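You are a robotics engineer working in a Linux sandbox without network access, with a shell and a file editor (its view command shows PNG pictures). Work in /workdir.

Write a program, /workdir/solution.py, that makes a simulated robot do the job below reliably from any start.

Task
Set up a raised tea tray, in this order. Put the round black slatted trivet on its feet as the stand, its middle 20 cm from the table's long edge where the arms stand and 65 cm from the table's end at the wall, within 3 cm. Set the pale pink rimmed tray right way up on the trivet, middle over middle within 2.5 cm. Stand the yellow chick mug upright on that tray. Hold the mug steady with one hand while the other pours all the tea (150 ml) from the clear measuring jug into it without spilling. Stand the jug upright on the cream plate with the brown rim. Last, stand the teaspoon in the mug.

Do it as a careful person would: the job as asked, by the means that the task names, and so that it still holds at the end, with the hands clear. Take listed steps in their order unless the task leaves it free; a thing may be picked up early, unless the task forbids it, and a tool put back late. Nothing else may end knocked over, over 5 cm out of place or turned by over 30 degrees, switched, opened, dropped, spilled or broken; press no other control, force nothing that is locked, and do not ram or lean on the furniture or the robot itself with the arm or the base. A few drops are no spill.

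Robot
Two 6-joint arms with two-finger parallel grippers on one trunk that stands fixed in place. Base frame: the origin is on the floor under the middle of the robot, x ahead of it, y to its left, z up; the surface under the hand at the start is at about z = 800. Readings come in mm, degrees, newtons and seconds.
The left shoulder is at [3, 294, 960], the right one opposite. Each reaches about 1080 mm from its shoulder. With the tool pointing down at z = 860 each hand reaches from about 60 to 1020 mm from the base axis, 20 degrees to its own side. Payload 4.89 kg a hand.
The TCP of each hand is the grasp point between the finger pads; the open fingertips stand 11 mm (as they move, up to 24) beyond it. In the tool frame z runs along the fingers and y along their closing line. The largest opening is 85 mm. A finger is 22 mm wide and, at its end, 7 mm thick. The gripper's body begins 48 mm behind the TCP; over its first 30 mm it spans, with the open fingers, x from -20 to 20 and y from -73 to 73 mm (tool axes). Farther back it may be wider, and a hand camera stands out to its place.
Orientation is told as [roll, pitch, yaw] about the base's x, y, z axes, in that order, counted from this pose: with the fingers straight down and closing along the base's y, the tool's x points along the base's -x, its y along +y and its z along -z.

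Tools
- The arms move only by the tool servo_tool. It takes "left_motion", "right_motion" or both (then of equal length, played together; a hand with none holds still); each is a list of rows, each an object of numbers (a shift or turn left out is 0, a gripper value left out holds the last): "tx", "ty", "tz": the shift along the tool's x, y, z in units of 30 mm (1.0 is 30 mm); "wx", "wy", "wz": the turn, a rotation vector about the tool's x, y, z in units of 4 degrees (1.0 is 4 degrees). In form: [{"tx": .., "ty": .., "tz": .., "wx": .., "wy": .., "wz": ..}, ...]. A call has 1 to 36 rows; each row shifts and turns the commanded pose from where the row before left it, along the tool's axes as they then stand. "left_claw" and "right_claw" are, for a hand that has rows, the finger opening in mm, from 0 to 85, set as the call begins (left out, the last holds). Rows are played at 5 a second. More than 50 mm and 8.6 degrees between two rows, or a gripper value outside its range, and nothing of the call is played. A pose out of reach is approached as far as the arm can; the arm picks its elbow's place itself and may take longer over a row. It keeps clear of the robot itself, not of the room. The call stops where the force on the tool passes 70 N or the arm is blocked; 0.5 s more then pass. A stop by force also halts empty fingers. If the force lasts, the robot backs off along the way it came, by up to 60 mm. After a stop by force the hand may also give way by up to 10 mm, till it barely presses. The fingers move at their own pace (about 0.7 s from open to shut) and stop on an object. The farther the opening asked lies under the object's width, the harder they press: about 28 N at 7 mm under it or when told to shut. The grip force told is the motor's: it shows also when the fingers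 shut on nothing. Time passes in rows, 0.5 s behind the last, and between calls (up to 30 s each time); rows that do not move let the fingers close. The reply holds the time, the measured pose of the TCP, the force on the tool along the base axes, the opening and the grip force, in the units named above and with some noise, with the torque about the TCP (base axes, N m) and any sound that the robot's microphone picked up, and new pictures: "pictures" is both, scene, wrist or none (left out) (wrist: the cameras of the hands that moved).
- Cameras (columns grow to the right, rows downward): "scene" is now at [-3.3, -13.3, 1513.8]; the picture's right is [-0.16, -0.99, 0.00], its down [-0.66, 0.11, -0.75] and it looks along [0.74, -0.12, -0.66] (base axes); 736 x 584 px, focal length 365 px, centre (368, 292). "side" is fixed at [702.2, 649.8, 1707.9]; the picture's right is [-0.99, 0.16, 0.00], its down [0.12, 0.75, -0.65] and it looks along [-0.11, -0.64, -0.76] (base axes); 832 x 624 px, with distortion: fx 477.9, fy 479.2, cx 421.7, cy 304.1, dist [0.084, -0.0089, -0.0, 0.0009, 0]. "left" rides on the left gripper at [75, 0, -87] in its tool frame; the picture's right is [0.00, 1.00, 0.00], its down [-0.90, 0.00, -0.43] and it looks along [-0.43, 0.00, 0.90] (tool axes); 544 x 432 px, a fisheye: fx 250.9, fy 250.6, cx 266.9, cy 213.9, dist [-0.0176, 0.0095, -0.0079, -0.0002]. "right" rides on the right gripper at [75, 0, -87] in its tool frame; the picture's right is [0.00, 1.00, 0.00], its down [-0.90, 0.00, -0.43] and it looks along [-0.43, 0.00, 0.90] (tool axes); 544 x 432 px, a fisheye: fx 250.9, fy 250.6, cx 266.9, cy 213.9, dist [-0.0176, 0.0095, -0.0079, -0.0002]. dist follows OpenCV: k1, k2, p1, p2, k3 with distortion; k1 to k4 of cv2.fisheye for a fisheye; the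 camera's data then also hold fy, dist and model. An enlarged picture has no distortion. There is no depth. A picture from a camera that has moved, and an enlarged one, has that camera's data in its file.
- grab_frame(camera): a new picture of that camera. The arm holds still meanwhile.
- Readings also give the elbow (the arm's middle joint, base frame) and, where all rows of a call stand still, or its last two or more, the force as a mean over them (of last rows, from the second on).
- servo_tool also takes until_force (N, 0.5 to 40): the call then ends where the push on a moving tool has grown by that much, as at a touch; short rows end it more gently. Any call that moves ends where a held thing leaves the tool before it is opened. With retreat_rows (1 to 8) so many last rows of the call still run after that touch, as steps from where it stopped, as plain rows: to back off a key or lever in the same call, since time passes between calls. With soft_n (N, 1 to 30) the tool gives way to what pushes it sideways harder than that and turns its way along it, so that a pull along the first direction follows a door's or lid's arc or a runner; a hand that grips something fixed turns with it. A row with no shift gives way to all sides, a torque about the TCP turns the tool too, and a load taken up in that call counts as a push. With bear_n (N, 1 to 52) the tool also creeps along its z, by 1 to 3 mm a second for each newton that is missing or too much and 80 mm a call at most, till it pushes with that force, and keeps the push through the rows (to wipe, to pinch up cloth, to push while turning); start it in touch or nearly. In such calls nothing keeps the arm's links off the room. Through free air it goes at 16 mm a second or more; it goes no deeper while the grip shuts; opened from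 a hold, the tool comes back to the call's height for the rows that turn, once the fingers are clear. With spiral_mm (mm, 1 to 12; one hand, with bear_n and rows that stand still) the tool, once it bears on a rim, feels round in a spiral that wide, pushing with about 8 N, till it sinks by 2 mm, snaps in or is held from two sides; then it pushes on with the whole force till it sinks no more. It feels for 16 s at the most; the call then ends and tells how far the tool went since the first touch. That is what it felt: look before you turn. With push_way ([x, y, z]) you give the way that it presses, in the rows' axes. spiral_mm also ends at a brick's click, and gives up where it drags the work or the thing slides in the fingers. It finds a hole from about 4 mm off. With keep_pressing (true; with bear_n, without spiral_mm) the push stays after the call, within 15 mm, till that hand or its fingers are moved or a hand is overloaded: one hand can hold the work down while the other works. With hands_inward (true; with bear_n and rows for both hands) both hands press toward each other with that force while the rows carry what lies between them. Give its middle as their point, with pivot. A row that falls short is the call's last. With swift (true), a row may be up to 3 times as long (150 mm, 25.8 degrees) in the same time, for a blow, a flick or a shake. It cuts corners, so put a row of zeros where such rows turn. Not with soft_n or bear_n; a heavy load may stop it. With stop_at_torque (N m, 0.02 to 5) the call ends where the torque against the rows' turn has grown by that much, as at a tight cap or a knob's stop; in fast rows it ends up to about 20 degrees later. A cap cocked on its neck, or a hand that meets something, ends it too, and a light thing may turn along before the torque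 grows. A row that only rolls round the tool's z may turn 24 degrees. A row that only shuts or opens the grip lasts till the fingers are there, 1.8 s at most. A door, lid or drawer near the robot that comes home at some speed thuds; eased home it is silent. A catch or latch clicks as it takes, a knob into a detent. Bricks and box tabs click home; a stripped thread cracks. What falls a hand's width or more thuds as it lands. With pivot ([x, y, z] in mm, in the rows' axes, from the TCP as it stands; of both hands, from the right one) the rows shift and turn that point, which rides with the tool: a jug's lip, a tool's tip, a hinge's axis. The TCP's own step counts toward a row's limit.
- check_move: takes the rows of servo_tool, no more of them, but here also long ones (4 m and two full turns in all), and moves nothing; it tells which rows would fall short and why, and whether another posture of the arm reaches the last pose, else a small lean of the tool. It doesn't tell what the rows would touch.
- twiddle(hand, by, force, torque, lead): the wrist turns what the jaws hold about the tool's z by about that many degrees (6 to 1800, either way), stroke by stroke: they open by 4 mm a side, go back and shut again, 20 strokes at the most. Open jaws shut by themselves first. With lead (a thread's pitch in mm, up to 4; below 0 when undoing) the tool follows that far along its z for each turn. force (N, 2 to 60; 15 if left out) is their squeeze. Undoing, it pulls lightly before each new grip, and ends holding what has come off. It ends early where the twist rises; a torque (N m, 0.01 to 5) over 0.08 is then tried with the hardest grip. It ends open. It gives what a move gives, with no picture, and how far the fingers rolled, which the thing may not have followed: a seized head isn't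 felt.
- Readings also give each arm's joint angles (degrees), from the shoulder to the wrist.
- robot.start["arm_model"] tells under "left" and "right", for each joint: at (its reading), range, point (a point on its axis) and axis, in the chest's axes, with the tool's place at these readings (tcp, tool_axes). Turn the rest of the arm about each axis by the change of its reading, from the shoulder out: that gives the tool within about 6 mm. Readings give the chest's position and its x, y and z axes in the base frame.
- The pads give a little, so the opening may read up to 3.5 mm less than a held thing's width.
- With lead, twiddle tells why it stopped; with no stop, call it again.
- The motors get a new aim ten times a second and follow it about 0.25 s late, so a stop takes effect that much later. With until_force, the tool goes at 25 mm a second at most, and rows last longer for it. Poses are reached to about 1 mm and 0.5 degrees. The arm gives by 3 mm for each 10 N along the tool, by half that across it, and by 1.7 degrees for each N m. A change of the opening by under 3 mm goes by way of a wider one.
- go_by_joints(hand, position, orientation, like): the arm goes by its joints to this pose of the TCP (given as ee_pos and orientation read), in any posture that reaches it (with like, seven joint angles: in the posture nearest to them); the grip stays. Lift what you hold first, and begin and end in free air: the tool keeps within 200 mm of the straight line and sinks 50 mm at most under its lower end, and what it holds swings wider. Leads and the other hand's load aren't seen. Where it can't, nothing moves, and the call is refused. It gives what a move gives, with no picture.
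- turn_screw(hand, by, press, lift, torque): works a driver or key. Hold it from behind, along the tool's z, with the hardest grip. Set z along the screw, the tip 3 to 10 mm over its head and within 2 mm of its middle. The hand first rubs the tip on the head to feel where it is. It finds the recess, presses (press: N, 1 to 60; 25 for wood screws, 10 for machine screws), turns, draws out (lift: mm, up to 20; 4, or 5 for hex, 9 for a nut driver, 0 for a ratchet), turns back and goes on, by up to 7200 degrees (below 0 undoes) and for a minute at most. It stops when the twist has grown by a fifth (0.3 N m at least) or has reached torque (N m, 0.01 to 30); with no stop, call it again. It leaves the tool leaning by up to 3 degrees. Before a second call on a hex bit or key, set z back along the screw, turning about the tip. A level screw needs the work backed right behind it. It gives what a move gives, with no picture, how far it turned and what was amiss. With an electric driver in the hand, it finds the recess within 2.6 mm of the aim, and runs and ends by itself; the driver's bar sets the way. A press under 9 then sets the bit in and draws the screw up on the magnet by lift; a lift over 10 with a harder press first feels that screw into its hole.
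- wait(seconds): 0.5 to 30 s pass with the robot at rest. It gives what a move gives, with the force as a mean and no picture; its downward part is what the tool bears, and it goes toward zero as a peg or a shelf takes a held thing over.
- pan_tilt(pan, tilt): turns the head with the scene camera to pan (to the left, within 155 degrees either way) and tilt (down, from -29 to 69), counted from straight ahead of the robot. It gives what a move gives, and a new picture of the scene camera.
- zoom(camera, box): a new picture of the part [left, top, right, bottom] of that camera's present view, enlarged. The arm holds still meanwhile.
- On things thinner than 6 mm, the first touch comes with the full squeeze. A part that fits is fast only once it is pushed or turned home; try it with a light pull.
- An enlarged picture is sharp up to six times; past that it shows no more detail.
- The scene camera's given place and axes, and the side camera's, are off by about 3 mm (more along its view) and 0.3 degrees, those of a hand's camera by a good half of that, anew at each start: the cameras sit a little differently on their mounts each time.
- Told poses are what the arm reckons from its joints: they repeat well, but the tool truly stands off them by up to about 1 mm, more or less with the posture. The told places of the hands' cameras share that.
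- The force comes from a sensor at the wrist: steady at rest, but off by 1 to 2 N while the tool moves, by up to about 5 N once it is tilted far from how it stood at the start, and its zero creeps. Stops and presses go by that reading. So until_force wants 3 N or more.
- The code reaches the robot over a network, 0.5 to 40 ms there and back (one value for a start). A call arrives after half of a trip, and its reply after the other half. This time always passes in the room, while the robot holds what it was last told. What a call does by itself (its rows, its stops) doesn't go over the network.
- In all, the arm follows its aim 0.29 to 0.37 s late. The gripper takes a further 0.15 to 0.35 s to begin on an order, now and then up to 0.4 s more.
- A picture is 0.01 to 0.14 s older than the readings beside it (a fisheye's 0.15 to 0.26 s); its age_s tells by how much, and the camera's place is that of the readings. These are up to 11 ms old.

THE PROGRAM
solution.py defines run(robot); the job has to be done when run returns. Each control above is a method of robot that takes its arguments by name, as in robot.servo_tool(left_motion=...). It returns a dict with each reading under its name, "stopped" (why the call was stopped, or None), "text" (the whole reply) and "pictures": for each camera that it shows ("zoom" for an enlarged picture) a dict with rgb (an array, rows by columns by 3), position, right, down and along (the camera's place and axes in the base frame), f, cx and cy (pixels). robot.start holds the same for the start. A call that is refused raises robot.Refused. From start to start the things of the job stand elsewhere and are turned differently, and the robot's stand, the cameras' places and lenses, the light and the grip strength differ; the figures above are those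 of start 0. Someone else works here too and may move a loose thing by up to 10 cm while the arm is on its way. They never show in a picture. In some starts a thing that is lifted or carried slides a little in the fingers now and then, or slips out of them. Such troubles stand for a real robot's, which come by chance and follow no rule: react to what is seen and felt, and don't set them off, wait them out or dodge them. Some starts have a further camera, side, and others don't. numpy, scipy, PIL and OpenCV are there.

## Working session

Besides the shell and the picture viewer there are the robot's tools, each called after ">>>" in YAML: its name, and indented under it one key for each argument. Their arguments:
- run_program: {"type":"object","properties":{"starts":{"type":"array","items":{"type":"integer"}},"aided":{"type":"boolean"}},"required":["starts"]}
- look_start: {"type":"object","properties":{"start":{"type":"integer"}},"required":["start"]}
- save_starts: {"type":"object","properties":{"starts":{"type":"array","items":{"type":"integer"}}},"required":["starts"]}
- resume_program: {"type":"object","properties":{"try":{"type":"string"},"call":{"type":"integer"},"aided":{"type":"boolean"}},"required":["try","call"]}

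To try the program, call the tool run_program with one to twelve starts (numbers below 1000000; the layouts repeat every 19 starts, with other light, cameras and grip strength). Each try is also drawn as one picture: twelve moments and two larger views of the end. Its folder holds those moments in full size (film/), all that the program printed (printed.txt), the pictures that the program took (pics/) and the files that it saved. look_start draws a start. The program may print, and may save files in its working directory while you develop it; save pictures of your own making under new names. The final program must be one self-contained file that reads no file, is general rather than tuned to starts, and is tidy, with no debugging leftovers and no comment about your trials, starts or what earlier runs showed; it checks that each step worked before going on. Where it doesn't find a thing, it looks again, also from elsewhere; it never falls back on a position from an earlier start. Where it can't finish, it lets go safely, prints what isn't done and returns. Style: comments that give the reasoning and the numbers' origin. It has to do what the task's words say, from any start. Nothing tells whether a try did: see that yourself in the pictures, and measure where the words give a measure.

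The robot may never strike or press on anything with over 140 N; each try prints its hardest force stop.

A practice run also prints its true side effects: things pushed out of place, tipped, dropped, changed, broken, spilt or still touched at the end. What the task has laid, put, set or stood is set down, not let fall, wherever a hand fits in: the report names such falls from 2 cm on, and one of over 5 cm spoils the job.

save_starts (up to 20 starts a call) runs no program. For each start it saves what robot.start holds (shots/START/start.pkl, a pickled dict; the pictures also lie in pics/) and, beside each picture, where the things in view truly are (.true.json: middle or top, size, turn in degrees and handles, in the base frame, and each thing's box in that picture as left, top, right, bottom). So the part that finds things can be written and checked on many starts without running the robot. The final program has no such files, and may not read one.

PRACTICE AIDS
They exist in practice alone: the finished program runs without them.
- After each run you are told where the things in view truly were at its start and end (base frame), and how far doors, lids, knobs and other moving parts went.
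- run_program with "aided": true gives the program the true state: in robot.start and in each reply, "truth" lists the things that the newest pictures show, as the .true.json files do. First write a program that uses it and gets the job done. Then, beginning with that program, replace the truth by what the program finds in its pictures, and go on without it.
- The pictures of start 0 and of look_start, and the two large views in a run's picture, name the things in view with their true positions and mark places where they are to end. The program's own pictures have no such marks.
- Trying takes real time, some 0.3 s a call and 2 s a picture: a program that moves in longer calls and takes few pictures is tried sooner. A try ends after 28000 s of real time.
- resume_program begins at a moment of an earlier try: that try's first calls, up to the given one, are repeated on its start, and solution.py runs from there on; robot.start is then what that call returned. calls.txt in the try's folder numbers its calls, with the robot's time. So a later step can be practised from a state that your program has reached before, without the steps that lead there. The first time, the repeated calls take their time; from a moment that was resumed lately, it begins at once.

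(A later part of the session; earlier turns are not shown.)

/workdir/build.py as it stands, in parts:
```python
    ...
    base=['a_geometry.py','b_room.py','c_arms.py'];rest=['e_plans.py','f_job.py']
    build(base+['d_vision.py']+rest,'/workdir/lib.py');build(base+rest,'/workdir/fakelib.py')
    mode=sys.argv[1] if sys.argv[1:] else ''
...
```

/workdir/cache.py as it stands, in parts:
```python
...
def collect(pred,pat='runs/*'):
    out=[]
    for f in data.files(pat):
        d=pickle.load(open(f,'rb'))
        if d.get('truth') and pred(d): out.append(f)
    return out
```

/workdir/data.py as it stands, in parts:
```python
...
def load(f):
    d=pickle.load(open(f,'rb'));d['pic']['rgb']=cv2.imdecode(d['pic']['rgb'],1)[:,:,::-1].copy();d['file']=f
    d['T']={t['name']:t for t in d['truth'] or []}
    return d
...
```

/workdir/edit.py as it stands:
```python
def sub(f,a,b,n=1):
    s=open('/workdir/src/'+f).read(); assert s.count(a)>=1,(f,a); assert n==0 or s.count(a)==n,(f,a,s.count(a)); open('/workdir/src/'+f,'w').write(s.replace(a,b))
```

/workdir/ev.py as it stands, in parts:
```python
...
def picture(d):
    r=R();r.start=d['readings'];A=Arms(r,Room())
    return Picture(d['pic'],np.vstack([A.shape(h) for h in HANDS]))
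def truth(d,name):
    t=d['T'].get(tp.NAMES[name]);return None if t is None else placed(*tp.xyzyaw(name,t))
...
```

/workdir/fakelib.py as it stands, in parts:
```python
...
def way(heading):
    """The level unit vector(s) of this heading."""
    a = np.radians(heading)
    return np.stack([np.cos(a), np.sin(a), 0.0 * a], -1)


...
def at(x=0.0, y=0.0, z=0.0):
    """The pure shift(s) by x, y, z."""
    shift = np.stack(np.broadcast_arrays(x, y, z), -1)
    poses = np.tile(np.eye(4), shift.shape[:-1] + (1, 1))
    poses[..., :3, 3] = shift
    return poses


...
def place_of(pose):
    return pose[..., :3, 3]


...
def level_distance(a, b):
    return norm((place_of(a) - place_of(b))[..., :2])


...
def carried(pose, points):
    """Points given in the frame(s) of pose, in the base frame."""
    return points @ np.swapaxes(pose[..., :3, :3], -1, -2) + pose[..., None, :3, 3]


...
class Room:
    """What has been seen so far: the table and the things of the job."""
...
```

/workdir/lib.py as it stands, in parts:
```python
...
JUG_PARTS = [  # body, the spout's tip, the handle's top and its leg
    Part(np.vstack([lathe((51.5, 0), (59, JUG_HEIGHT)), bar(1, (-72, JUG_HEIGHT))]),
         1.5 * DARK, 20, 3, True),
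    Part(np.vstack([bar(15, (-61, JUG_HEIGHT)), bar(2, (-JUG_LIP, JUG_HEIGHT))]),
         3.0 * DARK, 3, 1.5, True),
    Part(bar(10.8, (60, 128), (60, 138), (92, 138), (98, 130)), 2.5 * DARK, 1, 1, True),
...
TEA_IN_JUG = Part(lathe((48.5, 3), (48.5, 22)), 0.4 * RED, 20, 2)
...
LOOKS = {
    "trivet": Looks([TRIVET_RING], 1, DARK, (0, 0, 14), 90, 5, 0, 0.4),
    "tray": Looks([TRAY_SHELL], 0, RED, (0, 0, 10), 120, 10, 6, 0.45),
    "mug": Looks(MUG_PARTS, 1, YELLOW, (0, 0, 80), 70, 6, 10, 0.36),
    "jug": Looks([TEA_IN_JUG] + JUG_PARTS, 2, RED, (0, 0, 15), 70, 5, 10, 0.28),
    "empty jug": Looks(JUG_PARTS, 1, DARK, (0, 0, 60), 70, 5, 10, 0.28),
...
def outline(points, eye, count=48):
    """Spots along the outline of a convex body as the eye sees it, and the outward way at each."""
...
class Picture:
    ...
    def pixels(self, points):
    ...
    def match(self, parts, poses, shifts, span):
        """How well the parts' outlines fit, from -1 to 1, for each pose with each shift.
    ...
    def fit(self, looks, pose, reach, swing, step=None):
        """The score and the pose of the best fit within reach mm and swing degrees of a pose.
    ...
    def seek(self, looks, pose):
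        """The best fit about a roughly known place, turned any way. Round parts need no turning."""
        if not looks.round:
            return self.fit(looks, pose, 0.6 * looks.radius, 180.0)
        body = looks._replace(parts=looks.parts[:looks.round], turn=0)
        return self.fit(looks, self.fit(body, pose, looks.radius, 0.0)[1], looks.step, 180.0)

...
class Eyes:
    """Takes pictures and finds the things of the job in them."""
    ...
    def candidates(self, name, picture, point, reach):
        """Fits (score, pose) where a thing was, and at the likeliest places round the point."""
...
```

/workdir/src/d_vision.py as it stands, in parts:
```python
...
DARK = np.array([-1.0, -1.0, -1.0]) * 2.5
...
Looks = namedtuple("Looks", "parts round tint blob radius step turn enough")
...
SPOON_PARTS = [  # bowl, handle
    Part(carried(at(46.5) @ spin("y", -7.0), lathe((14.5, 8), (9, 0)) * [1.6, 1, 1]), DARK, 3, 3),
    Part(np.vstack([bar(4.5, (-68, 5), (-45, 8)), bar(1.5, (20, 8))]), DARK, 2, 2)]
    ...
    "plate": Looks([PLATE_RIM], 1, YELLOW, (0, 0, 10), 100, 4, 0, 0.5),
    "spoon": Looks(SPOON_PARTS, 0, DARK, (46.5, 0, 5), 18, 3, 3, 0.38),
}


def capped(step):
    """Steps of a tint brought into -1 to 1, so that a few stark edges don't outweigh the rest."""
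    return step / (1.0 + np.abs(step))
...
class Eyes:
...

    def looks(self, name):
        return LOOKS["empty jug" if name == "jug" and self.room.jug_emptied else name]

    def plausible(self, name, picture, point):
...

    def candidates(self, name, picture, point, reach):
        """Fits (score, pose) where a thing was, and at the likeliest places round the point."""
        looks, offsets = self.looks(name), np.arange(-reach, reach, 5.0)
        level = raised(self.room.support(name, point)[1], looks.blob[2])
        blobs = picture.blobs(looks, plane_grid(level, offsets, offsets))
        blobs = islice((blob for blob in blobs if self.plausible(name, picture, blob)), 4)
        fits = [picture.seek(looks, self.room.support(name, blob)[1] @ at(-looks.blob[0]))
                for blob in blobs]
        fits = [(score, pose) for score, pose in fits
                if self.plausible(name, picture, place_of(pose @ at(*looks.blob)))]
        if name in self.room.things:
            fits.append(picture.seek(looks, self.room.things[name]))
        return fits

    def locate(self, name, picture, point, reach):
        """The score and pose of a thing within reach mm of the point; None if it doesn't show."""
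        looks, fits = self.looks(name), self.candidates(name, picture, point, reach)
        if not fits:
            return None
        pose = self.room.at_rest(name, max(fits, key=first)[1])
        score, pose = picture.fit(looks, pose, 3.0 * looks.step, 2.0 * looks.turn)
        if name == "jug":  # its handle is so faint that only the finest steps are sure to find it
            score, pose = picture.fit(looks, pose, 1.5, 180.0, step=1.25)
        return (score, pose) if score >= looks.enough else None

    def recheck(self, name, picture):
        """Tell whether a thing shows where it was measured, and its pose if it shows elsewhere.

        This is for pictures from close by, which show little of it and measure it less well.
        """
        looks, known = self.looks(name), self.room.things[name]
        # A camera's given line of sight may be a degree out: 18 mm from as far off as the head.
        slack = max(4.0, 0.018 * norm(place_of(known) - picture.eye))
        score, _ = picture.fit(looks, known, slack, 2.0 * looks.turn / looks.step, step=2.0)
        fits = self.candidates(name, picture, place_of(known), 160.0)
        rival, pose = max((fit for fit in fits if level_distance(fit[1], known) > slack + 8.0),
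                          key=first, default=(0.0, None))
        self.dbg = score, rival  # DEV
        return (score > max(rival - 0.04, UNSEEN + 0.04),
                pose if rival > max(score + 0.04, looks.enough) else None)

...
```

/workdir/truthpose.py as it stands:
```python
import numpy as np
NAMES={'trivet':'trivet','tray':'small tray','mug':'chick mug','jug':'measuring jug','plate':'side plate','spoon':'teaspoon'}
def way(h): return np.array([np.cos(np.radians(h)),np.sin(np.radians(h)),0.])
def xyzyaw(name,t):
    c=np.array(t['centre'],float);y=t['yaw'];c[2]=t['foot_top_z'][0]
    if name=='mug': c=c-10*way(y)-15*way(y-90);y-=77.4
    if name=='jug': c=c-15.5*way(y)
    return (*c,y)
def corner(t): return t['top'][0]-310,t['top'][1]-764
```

```bash
cd /workdir; sed -n '/^17[0-9] /,$p' runs/028_start154/log.txt | grep -v -E "locate (trivet|tray|plate|jug)|recheck" | cut -c1-230 | head -130
```

```text
170  393.3 spoon>take>close_on r n3 [726.5, -227.1, 825.3] [-0.3, 39.9, 151.9] F[-1.4, -2.5, 1.7] M[0.31, -0.06, 0.24] gap 28.4 0.1
171  396.2 spoon>take>close_on>set_fingers r n8 [726.4, -227.2, 825.7] [-0.3, 39.9, 151.9] F[-1.1, -2.3, 0.7] M[0.23, -0.1, 0.22] gap 7.6 34.5
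        teaspoon ([757.0, -244.0, 807.0], -29.0, 1, [800.0, 815.0])
172  398.1 spoon>take r n6 [726.3, -226.8, 844.0] [-0.3, 39.9, 151.9] F[-1.1, -1.7, 1.2] M[0.23, -0.02, 0.18] gap 7.6 34.6
        teaspoon ([757.0, -243.0, 825.0], -29.0, 1, [818.0, 833.0])
      @@ spoon off [3.0, -0.0, 0.0] tilt 1 (supposed 0) gap 7.6 low 818.0
173  399.8 spoon r n5 [726.3, -226.9, 869.4] [-0.3, 39.9, 151.9] F[-1.5, -2.3, 0.6] M[0.27, -0.11, 0.22] gap 7.6 35.0
        teaspoon ([757.0, -244.0, 851.0], -29.0, 1, [843.0, 858.0])
      @@ spoon off [3.0, -1.0, 1.0] tilt 1 (supposed 0) gap 7.6 low 843.0
174  406.1 spoon>travel r n28 [773.5, -306.5, 942.9] [-0.1, -38.2, 105.3] F[-0.6, 1.5, 0.2] M[-0.22, -0.1, 0.0] gap 7.6 34.9
        teaspoon ([770.0, -295.0, 904.0], -79.0, 78, [834.0, 974.0])
      @@ spoon off [4.0, -0.0, -1.0] tilt 78 (supposed 78) gap 7.6 low 834.0
175  408.2 spoon>travel r n7 [774.0, -306.2, 1057.0] [-0.1, -38.1, 105.3] F[-0.2, 1.8, 0.1] M[-0.23, -0.03, 0.02] gap 0.0 26.3
        teaspoon ([749.0, -216.0, 827.0], -73.0, 23, [793.0, 861.0])
      @@ spoon off [174.0, -1.0, -120.0] tilt 23 (supposed 78) gap 0.0 low 793.0
176  410.9 release>let_go>set_fingers r n8 [773.9, -306.2, 1056.9] [-0.1, -38.1, 105.3] F[-0.2, 1.5, 0.2] M[-0.21, -0.04, 0.03] gap 28.0 0.1
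      @@ spoon off [174.0, -1.0, -120.0] tilt 23 (supposed 78) gap 28.0 low 793.0
177  413.0 release>let_go r n7 [785.0, -347.9, 1112.0] [-0.2, -38.1, 105.3] F[-0.7, 2.2, -0.5] M[-0.22, -0.08, -0.02] gap 28.0 0.1
178  416.1 mug>measure>look_down>travel r n12 [650.7, 14.2, 1032.1] [0.1, 15.6, 120.0] F[-0.9, -1.3, -0.2] M[0.17, -0.13, 0.04] gap 85.2 0.1
179  416.1 mug>measure>look_down>from_hand
      ## locate mug 0.61 at [675.3, -27.4, 821.0] yaw -105.6 err 2.0 mm -0.2 deg
      ## into [21.3, 0.0]
180  419.2 spoon>measure>look_down>travel r n10 [768.6, -238.9, 936.7] [0.2, 15.3, 90.3] F[-0.8, -1.0, -0.5] M[0.1, -0.11, 0.04] gap 85.2 0.0
181  419.2 spoon>measure>look_down>from_hand
      ## locate spoon 0.71 at [747.3, -212.5, 800.0] yaw -73.1 err 3.9 mm -0.1 deg
182  421.4 spoon>measure>look_down>travel r n4 [746.8, -163.6, 936.6] [0.2, 15.5, 90.3] F[-0.4, -1.5, -0.1] M[0.19, -0.06, 0.0] gap 85.2 0.1
183  421.4 spoon>measure>look_down>from_hand
      ## locate spoon 0.57 at [746.4, -212.4, 800.0] yaw -71.6 err 4.4 mm 1.4 deg
184  424.3 spoon>move>take>close_on>travel r n6 [735.2, -196.8, 900.6] [-11.9, 9.8, 106.2] F[-1.0, -0.9, 0.8] M[0.13, -0.12, 0.04] gap 85.2 0.0
185  427.6 spoon>move>take>close_on>set_fingers r n8 [735.2, -196.7, 900.7] [-11.9, 9.8, 106.2] F[-1.4, -1.4, 0.8] M[0.19, -0.18, 0.07] gap 28.0 0.0
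186  427.6 spoon>move>take>close_on>reach_for>from_hand
187  431.0 spoon>move>take>close_on>reach_for>feel r n11 [735.3, -195.7, 866.0] [-11.9, 9.8, 106.2] F[-0.7, -0.7, 0.6] M[0.09, -0.09, 0.05] gap 28.0 0.1
188  431.0 spoon>move>take>close_on>reach_for>from_hand
189  434.0 spoon>move>take>close_on>reach_for>feel r n9 [735.4, -196.1, 839.3] [-12.0, 9.8, 106.2] F[-0.9, -0.7, 0.7] M[0.09, -0.1, 0.04] gap 28.0 0.0
190  434.0 spoon>move>take>close_on>reach_for>from_hand
191  436.3 spoon>move>take>close_on>feel r n7 [735.6, -196.2, 828.7] [-11.9, 9.7, 106.2] F[-0.7, -0.5, 1.6] M[0.04, -0.07, 0.02] gap 28.0 0.2 STOP stopped in row 7 (right hand): touch
192  437.6 spoon>move>take>close_on r n3 [735.6, -196.1, 828.7] [-11.9, 9.8, 106.2] F[-1.3, -0.5, 1.2] M[0.05, -0.13, 0.02] gap 28.0 0.1
193  440.5 spoon>move>take>close_on>set_fingers r n8 [735.6, -196.1, 828.8] [-11.9, 9.8, 106.2] F[-0.8, -0.8, 1.5] M[0.09, -0.07, 0.03] gap 8.0 34.2
        teaspoon ([743.0, -218.0, 826.0], -68.0, 23, [792.0, 860.0])
194  442.3 spoon>move>take r n6 [735.2, -196.4, 846.9] [-11.9, 9.7, 106.2] F[-0.8, -1.0, -0.6] M[0.12, -0.12, 0.03] gap 8.0 34.2
        teaspoon ([743.0, -219.0, 844.0], -68.0, 23, [810.0, 878.0])
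      @@ spoon off [6.0, -5.0, 20.0] tilt 23 (supposed 0) gap 8.0 low 810.0
195  445.6 spoon>move>set_down>carry r n13 [767.0, -342.0, 854.9] [-12.3, 9.6, 88.0] F[-1.1, -0.4, 0.1] M[0.07, -0.14, 0.03] gap 8.0 34.1
        teaspoon ([767.0, -366.0, 852.0], -86.0, 24, [818.0, 887.0])
      @@ spoon off [6.0, -5.0, 20.0] tilt 24 (supposed 0) gap 8.0 low 818.0
196  448.3 spoon>move>set_down>feel r n11 [766.7, -341.9, 826.8] [-12.3, 9.9, 88.0] F[-1.0, -1.0, 1.2] M[0.14, -0.08, 0.03] gap 8.0 33.6 STOP stopped in row 11 (right hand): touch
        teaspoon ([767.0, -366.0, 825.0], -86.0, 22, [792.0, 858.0])
      @@ spoon off [6.0, -5.0, 21.0] tilt 22 (supposed 0) gap 8.0 low 792.0
197  451.0 spoon>move>set_down>let_go>set_fingers r n8 [767.2, -341.8, 828.3] [-12.4, 9.9, 88.0] F[-0.8, -1.0, 3.5] M[0.13, -0.15, 0.05] gap 28.4 0.1
        teaspoon ([773.0, -360.0, 807.0], -89.0, 13, [797.0, 818.0])
      @@ spoon off [-0.0, 0.0, 1.0] tilt 13 (supposed 0) gap 28.4 low 797.0
198  453.1 spoon>move>set_down>let_go r n7 [752.9, -329.3, 893.9] [-12.4, 9.9, 88.0] F[-0.1, -1.0, -0.3] M[0.1, -0.02, 0.03] gap 28.4 0.1
199  455.3 spoon>measure>look_down>travel r n4 [772.1, -311.2, 935.8] [-0.2, 15.4, 90.1] F[-0.6, -1.3, -0.1] M[0.17, -0.09, 0.02] gap 85.2 0.1
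200  455.3 spoon>measure>look_down>from_hand
      ## locate spoon 0.67 at [771.3, -359.8, 800.0] yaw -87.8 err 1.7 mm 1.2 deg
201  457.9 spoon>take>close_on>travel r n7 [770.4, -323.0, 894.0] [-0.4, 49.5, 92.1] F[-1.3, -3.2, -0.2] M[0.25, -0.14, 0.15] gap 85.2 0.1
202  461.2 spoon>take>close_on>set_fingers r n8 [770.3, -323.0, 893.9] [-0.4, 49.6, 92.1] F[-1.3, -2.1, -0.1] M[0.16, -0.13, 0.16] gap 27.6 0.2
203  461.2 spoon>take>close_on>reach_for>from_hand
204  464.6 spoon>take>close_on>reach_for>feel r n11 [770.3, -323.1, 859.5] [-0.4, 49.6, 92.1] F[-0.8, -2.8, -0.8] M[0.14, -0.09, 0.1] gap 27.6 0.0
205  464.6 spoon>take>close_on>reach_for>from_hand
206  467.6 spoon>take>close_on>reach_for>feel r n9 [770.4, -323.3, 831.8] [-0.4, 49.6, 92.1] F[-1.3, -2.4, 0.4] M[0.23, -0.13, 0.15] gap 27.6 0.0
207  467.6 spoon>take>close_on>reach_for>from_hand
208  469.7 spoon>take>close_on>feel r n7 [770.3, -323.0, 824.0] [-0.3, 49.6, 92.2] F[-1.6, -2.4, 1.1] M[0.2, -0.11, 0.17] gap 27.6 0.3 STOP stopped in row 6 (right hand): touch
209  471.0 spoon>take>close_on r n3 [770.3, -323.1, 824.1] [-0.4, 49.6, 92.1] F[-1.2, -2.6, 0.2] M[0.21, -0.09, 0.11] gap 27.6 0.1
210  473.7 spoon>take>close_on>set_fingers r n8 [770.6, -323.2, 825.1] [-0.4, 49.6, 92.1] F[-1.2, -2.6, -0.3] M[0.19, -0.12, 0.14] gap 7.2 34.8
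        teaspoon ([772.0, -360.0, 807.0], -89.0, 13, [796.0, 818.0])
211  475.6 spoon>take r n6 [770.1, -322.8, 842.5] [-0.4, 49.5, 92.1] F[-0.8, -2.3, -0.6] M[0.15, -0.09, 0.08] gap 7.2 34.7
        teaspoon ([771.0, -359.0, 825.0], -89.0, 13, [814.0, 836.0])
      @@ spoon off [0.0, -1.0, 0.0] tilt 13 (supposed 1) gap 7.2 low 814.0
212  477.3 spoon r n5 [770.2, -322.7, 867.4] [-0.4, 49.5, 92.1] F[-0.6, -2.3, -0.4] M[0.18, -0.06, 0.06] gap 7.2 34.6
        teaspoon ([772.0, -359.0, 849.0], -89.0, 14, [839.0, 860.0])
      @@ spoon off [0.0, 0.0, -1.0] tilt 14 (supposed 1) gap 7.2 low 839.0
213  482.8 spoon>travel r n24 [769.4, -362.1, 946.4] [0.0, -27.7, 45.0] F[-1.1, 0.7, 0.8] M[-0.17, -0.12, -0.09] gap 7.2 35.0
        teaspoon ([775.0, -356.0, 906.0], -144.0, 79, [836.0, 977.0])
      @@ spoon off [1.0, -0.0, 1.0] tilt 79 (supposed 78) gap 7.2 low 836.0
214  484.9 spoon>travel r n7 [769.7, -362.0, 1060.6] [0.0, -27.6, 45.0] F[-0.9, 0.0, 0.7] M[-0.07, -0.07, -0.05] gap 7.2 35.4
        teaspoon ([776.0, -355.0, 1021.0], -144.0, 79, [950.0, 1091.0])
      @@ spoon off [0.0, -0.0, -0.0] tilt 79 (supposed 78) gap 7.2 low 950.0
215  489.0 spoon>travel r n17 [672.9, -29.1, 1069.9] [0.0, -27.5, 44.9] F[-0.8, 0.0, 1.0] M[-0.09, -0.08, -0.03] gap 7.2 34.9
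        teaspoon ([679.0, -22.0, 1030.0], -143.0, 79, [959.0, 1101.0])
      @@ spoon off [1.0, -1.0, -0.0] tilt 79 (supposed 78) gap 7.2 low 959.0
216  489.0 spoon>confirm_under>from_hand
        teaspoon ([679.0, -22.0, 1030.0], -144.0, 79, [959.0, 1101.0])
217  490.3 spoon>confirm_under>from_head
        teaspoon ([679.0, -23.0, 1030.0], -144.0, 79, [959.0, 1101.0])
218  490.3 spoon>confirm_under>from_head
219  495.7 spoon>feel r n21 [673.3, -29.4, 997.2] [0.0, -27.5, 44.9] F[-0.8, 0.1, 1.0] M[-0.09, -0.07, -0.03] gap 7.2 35.1
        teaspoon ([679.0, -23.0, 957.0], -144.0, 79, [886.0, 1028.0])
      @@ spoon off [1.0, -1.0, 0.0] tilt 79 (supposed 78) gap 7.2 low 886.0
220  500.1 spoon>feel r n21 [673.2, -28.9, 934.0] [0.1, -27.6, 44.9] F[-0.3, 1.6, 2.7] M[-0.23, -0.01, -0.08] gap 2.8 29.6 STOP stopped in row 20 (right hand): touch
        teaspoon ([676.0, -21.0, 894.0], -168.0, 100, [823.0, 965.0])
      @@ spoon off [1.0, -4.0, 1.0] tilt 100 (supposed 78) gap 2.8 low 823.0
221  503.0 spoon>let_go>set_fingers r n8 [673.1, -29.6, 934.2] [0.1, -27.6, 44.9] F[-1.0, 1.0, 1.2] M[-0.19, -0.1, -0.09] gap 28.0 0.0
        teaspoon ([685.0, -17.0, 890.0], -164.0, 102, [821.0, 959.0])
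      @@ spoon off [3.0, -0.0, -9.0] tilt 102 (supposed 78) gap 28.0 low 821.0
222  505.1 spoon>let_go r n7 [649.8, -52.1, 996.2] [0.0, -27.8, 44.9] F[-0.7, 0.2, 0.8] M[-0.08, -0.08, -0.03] gap 28.0 0.0
223  508.8 mug>measure>look_down>travel r n15 [650.0, 14.7, 1031.6] [-0.3, 15.6, 120.0] F[-0.9, -1.6, -0.1] M[0.2, -0.14, 0.06] gap 85.2 0.1
224  508.8 mug>measure>look_down>from_hand
      ## locate mug 0.59 at [676.0, -27.5, 821.0] yaw -105.6 err 1.3 mm -0.2 deg
      ## into [22.58, 0.15]
225  513.9 clear_view>park>travel r n20 [298.6, -350.2, 1268.6] [-0.1, -0.3, 0.1] F[-0.2, -0.1, -0.2] M[0.0, -0.02, 0.02] gap 85.2 0.0
```

```bash
cd /workdir; cat cache.py data.py | head -80; ls runs/028_start147 | head -30
```

```text
import pickle,sys,os
from ev import *
def collect(pred,pat='runs/*'):
    out=[]
    for f in data.files(pat):
        d=pickle.load(open(f,'rb'))
        if d.get('truth') and pred(d): out.append(f)
    return out
import glob,pickle,cv2,numpy as np
import truthpose as tp
def load(f):
    d=pickle.load(open(f,'rb'));d['pic']['rgb']=cv2.imdecode(d['pic']['rgb'],1)[:,:,::-1].copy();d['file']=f
    d['T']={t['name']:t for t in d['truth'] or []}
    return d
def files(pat='runs/*'): return sorted(glob.glob('/workdir/'+pat+'/p[0-9]*.pkl'))
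calls.txt
film
film.png
log.txt
p003_right.pkl
p004_scene.pkl
p005_scene.pkl
p006_zoom.pkl
p007_scene.pkl
p008_zoom.pkl
p009_scene.pkl
p010_zoom.pkl
p012_left.pkl
p014_left.pkl
p016_left.pkl
p019_left.pkl
p021_left.pkl
p023_left.pkl
p025_left.pkl
p027_left.pkl
p033_left.pkl
p036_right.pkl
p039_right.pkl
p041_right.pkl
p043_right.pkl
p047_right.pkl
p048_scene.pkl
p049_zoom.pkl
p054_right.pkl
p056_right.pkl
```

```bash
cd /workdir; cat ev.py; cat > t39.py <<'E'
from cache import *
fs=['runs/028_start147/p108_left.pkl','runs/028_start147/p110_left.pkl','runs/028_start148/p102_left.pkl','runs/028_start154/p101_left.pkl','runs/028_start155/p101_left.pkl','runs/028_start155/p103_left.pkl']
ims=[]
for f in fs:
    d=data.load(f);P=picture(d);im=d['pic']['rgb'].copy();K=d['state']['things']['jug']
    im[P.hidden]=(im[P.hidden]*0.6+np.array([0,0,90])).astype(np.uint8)
    for part in LOOKS['jug'].parts:
        s,o=outline(carried(K,part.points),P.eye);u,v=P.pixels(s)
        for a,b in zip(u,v):
            if abs(a)<2000 and abs(b)<2000: cv2.circle(im,(int(a),int(b)),1,(255,0,0),-1)
    print([round(float(P.match([p],K[None],np.zeros((1,3)),2.0)[0,0]),2) for p in LOOKS['jug'].parts])
    ims.append(im)
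cv2.imwrite('view/a.png',np.vstack([np.hstack(ims[:3]),np.hstack(ims[3:])])[:,:,::-1])
E
python t39.py
```

```text
import os;os.environ['OMP_NUM_THREADS']='1';os.environ['OPENBLAS_NUM_THREADS']='1'
import data,sys,time,truthpose as tp
from lib import *
cv2.setNumThreads(1)
class R: pass
def picture(d):
    r=R();r.start=d['readings'];A=Arms(r,Room())
    return Picture(d['pic'],np.vstack([A.shape(h) for h in HANDS]))
def truth(d,name):
    t=d['T'].get(tp.NAMES[name]);return None if t is None else placed(*tp.xyzyaw(name,t))
def draw(P,looks,pose,im=None,col=(0,255,0),k=2):
    if im is None:
        im=P.camera['rgb'][:,:,::-1].copy();im[P.hidden]=im[P.hidden]//2+np.uint8([90,0,0]);im=cv2.resize(im,None,fx=k,fy=k,interpolation=cv2.INTER_CUBIC)
    for part in looks.parts:
        u,v=P.pixels(outline(carried(pose,part.points),P.eye)[0])
        for a,b in zip(u,v): cv2.circle(im,(int((a+.5)*k),int((b+.5)*k)),2,col,-1)
    return im
def err(name,pose,T):
    e=wrapped(yaw_of(pose)-yaw_of(T))
    if name=='tray': e=(e+90)%180-90
    if name in('trivet','plate'): e=0
    return norm((place_of(pose)-place_of(T))[:2]),e
def eyes_for(d,known=True):
    room=Room();d0=data.load(sorted(__import__('glob').glob(d['file'].rsplit('/',1)[0]+'/p*_scene.pkl'))[0]) if 'back table' not in d['T'] else d
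    room.corner=at(*tp.corner(d0['T']['back table']),800.)
    if known:
        for n in tp.NAMES:
            T=truth(d,n)
            if T is not None: room.things[n]=T
        if 'tray' in room.things and room.things['tray'][2,3]>810: room.things['trivet']=room.on_table(200,650)
    return Eyes(None,None,room)
[0.2, 0.29, -0.24, 0.16, 0.52]
[0.2, 0.26, -0.26, 0.17, 0.49]
[0.15, 0.17, -0.09, 0.21, 0.56]
[0.15, 0.14, -0.09, 0.21, 0.56]
[0.19, 0.28, -0.09, 0.06, 0.54]
[0.15, 0.23, -0.12, 0.05, 0.51]
```

View /workdir/view/a.png

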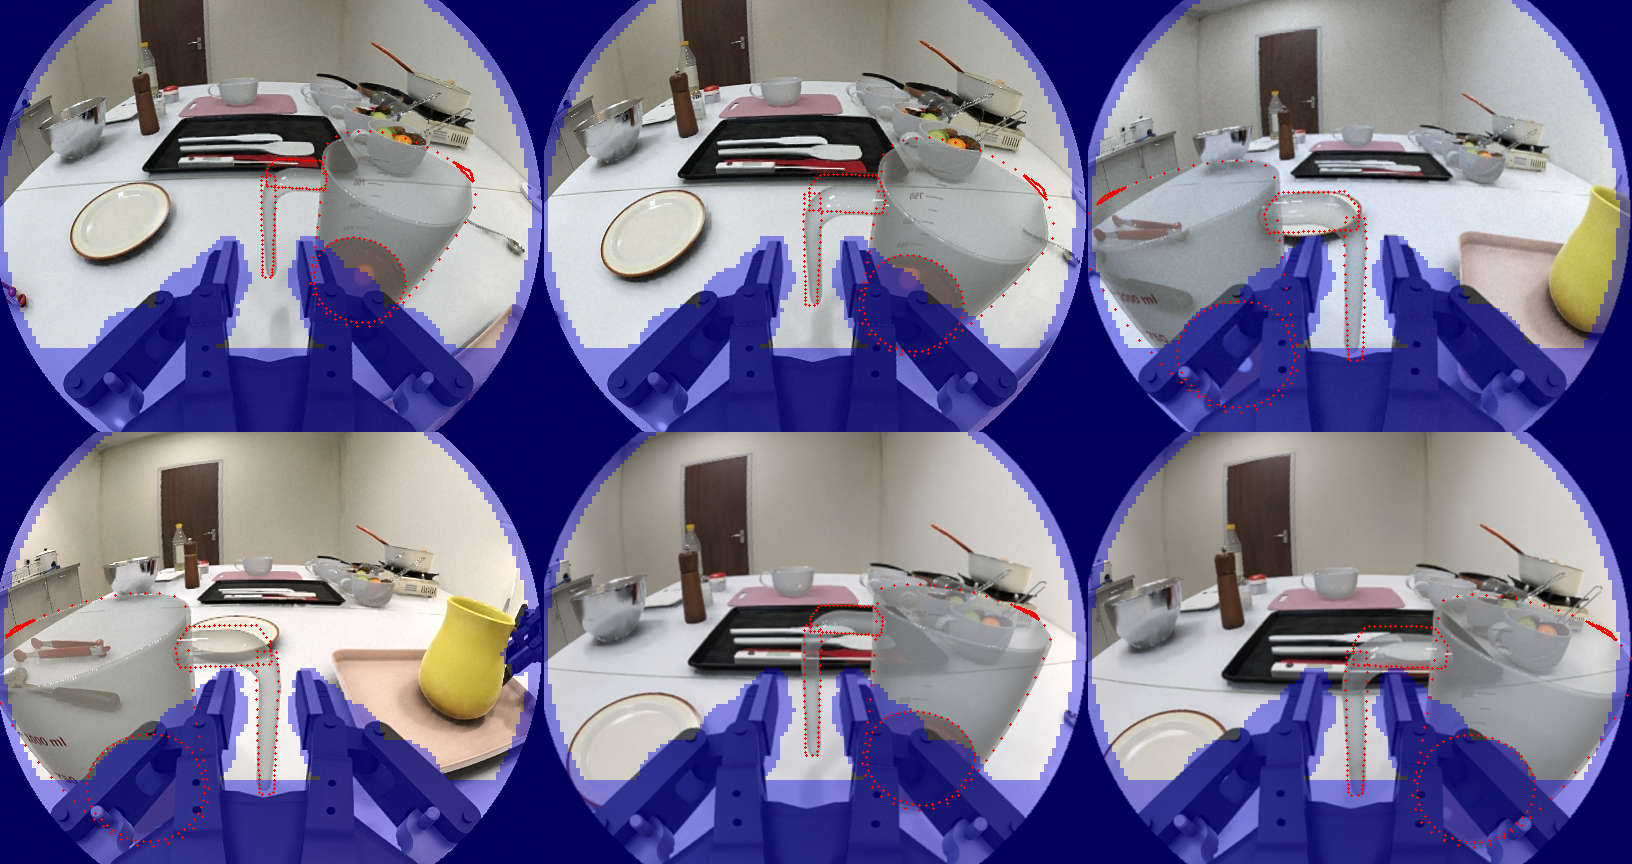

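```bash
cd /workdir; cat > t40.py <<'E'
from cache import *
import collections
F=collect(lambda d:'state' in d and d['where'].startswith('pour>take>close_on>reach_for'),'runs/02[0248]*')
F=F[int(sys.argv[1])::2]
body,spout,top,leg=JUG_PARTS
J=LOOKS['jug']
V={'old':J,
   'tea+body+leg':J._replace(parts=[TEA_IN_JUG._replace(weight=1),body,leg._replace(weight=3)]),
   'body+leg':J._replace(parts=[body,leg._replace(weight=3)],round=1),
   'tea+body+top+leg':J._replace(parts=[TEA_IN_JUG._replace(weight=1),body,top,leg._replace(weight=3)])}
rng=np.random.default_rng(1);out=[]
for f in F:
    d=data.load(f);K=d['state']['things']['jug'];T=truth(d,'jug')
    if T is None: continue
    P=picture(d);room=Room();room.corner=d['state']['corner'];room.things=dict(d['state']['things']);E=Eyes(None,None,room)
    shifts=[np.eye(4)]+[at(*(r*way(rng.uniform(0,360)))) for r in (20,40,80)]
    for v,L in V.items():
        LOOKS['jug']=L
        room.things['jug']=K
        fits=E.candidates('jug',P,place_of(K),160.0)
        row=[]
        for s in shifts:
            k=s@K
            sc,_=P.fit(L,k,4.0,2.0*L.turn/L.step,step=2.0)
            room.things['jug']=k
            ff=fits+[P.seek(L,k)] if s is not shifts[0] else fits
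            rv=max([x[0] for x in ff if level_distance(x[1],k)>12],default=0)
            row+=[sc,rv]
        out.append((v,f,level_distance(K,T),row))
pickle.dump(out,open(f'/tmp/h{sys.argv[1]}.pkl','wb'))
E
(timeout 560 python t40.py 0 & timeout 560 python t40.py 1; wait); python - <<'E'
import pickle,numpy as np,collections
O=pickle.load(open('/tmp/h0.pkl','rb'))+pickle.load(open('/tmp/h1.pkl','rb'))
for v in dict.fromkeys(o[0] for o in O):
    A=np.array([o[3] for o in O if o[0]==v and o[2]<8]);sh=lambda i:(A[:,i]>np.maximum(A[:,i+1]-0.04,0.19))
    print(v,len(A),'true',np.percentile(A[:,0],[0,5,50]).round(2),'margin',np.percentile(A[:,0]-A[:,1],[0,5,50]).round(2),'false alarm',(~sh(0)).sum(),'missed',[sh(i).sum() for i in (2,4,6)],'shifted score',np.percentile(A[:,2::2],[50,95,100]).round(2))
E
```

```text
old 179 true [0.1  0.18 0.26] margin [-0.1  -0.07  0.06] false alarm 18 missed [np.int64(3), np.int64(0), np.int64(0)] shifted score [0.14 0.19 0.24]
tea+body+leg 179 true [0.17 0.23 0.42] margin [-0.08  0.02  0.17] false alarm 2 missed [np.int64(11), np.int64(1), np.int64(0)] shifted score [0.15 0.3  0.42]
body+leg 179 true [0.17 0.24 0.46] margin [-0.06 -0.02  0.18] false alarm 6 missed [np.int64(10), np.int64(0), np.int64(0)] shifted score [0.16 0.32 0.46]
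tea+body+top+leg 179 true [0.21 0.23 0.37] margin [-0.03  0.02  0.15] false alarm 0 missed [np.int64(11), np.int64(2), np.int64(0)] shifted score [0.15 0.26 0.4 ]
```

```bash
cd /workdir; sed -e "s/d\['where'\].startswith('pour>take>close_on>reach_for')/d['where'].startswith('pour>move>take>close_on>reach_for')/" -e "s/02\[0248\]/02[02468]/" t40.py > t41.py; (timeout 560 python t41.py 0 & timeout 560 python t41.py 1; wait); cat > t42.py <<'E'
import pickle,numpy as np,collections
O=pickle.load(open('/tmp/h0.pkl','rb'))+pickle.load(open('/tmp/h1.pkl','rb'))
for v in dict.fromkeys(o[0] for o in O):
    A=np.array([o[3] for o in O if o[0]==v and o[2]<8]);sh=lambda i:(A[:,i]>np.maximum(A[:,i+1]-0.04,0.19))
    print(v,len(A),'true',np.percentile(A[:,0],[0,5,50]).round(2),'margin',np.percentile(A[:,0]-A[:,1],[0,5,50]).round(2),'false alarm',(~sh(0)).sum(),'missed',[int(sh(i).sum()) for i in (2,4,6)],'shifted score',np.percentile(A[:,2::2],[50,95,100]).round(2))
E
python t42.py
```

```text
old 129 true [0.25 0.27 0.37] margin [-0.01  0.12  0.32] false alarm 0 missed [0, 0, 0] shifted score [0.12 0.21 0.3 ]
tea+body+leg 129 true [0.3  0.33 0.48] margin [0.05 0.17 0.43] false alarm 0 missed [0, 0, 0] shifted score [0.14 0.32 0.44]
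body+leg 129 true [0.31 0.32 0.51] margin [0.03 0.13 0.33] false alarm 0 missed [1, 0, 0] shifted score [0.15 0.35 0.5 ]
tea+body+top+leg 129 true [0.28 0.3  0.43] margin [0.06 0.14 0.37] false alarm 0 missed [1, 0, 0] shifted score [0.14 0.29 0.43]
```

```bash
cd /workdir; python - <<'E'
from edit import sub
sub('d_vision.py','''    "spoon": Looks(SPOON_PARTS, 0, DARK, (46.5, 0, 5), 18, 3, 3, 0.38),
}
''','''    "spoon": Looks(SPOON_PARTS, 0, DARK, (46.5, 0, 5), 18, 3, 3, 0.38),
}
# A hand at the jug sees its spout edge on and little of the tea, but the handle's leg shows well.
CLOSE_LOOKS = {**LOOKS, "jug": LOOKS["jug"]._replace(parts=[
    TEA_IN_JUG._replace(weight=1), JUG_PARTS[0], JUG_PARTS[2], JUG_PARTS[3]._replace(weight=3)])}
''')
sub('d_vision.py','''    def looks(self, name):
        return LOOKS["empty jug" if name == "jug" and self.room.jug_emptied else name]
''','''    def looks(self, name, known_looks):
        return known_looks["empty jug" if name == "jug" and self.room.jug_emptied else name]
''')
sub('d_vision.py','''    def candidates(self, name, picture, point, reach):
        """Fits (score, pose) where a thing was, and at the likeliest places round the point."""
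        looks, offsets = self.looks(name), np.arange(-reach, reach, 5.0)
''','''    def candidates(self, name, looks, picture, point, reach):
        """Fits (score, pose) where a thing was, and at the likeliest places round the point."""
        offsets = np.arange(-reach, reach, 5.0)
''')
sub('d_vision.py','''        looks, fits = self.looks(name), self.candidates(name, picture, point, reach)
''','''        looks = self.looks(name, LOOKS)
        fits = self.candidates(name, looks, picture, point, reach)
''')
sub('d_vision.py','''        looks, known = self.looks(name), self.room.things[name]
''','''        looks, known = self.looks(name, CLOSE_LOOKS), self.room.things[name]
''')
sub('d_vision.py','''self.candidates(name, picture, place_of(known), 160.0)''','''self.candidates(name, looks, picture, place_of(known), 160.0)''')
E
python build.py final; python lint.py; python build.py dev; grep -n "looks(" solution.py src/x_stub_eyes.py fake.py
```

```text
1687 lines; longest 100 ; dev marks 0
solution.py:890:    def looks(self, name, known_looks):
solution.py:915:        looks = self.looks(name, LOOKS)
solution.py:930:        looks, known = self.looks(name, CLOSE_LOOKS), self.room.things[name]
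```

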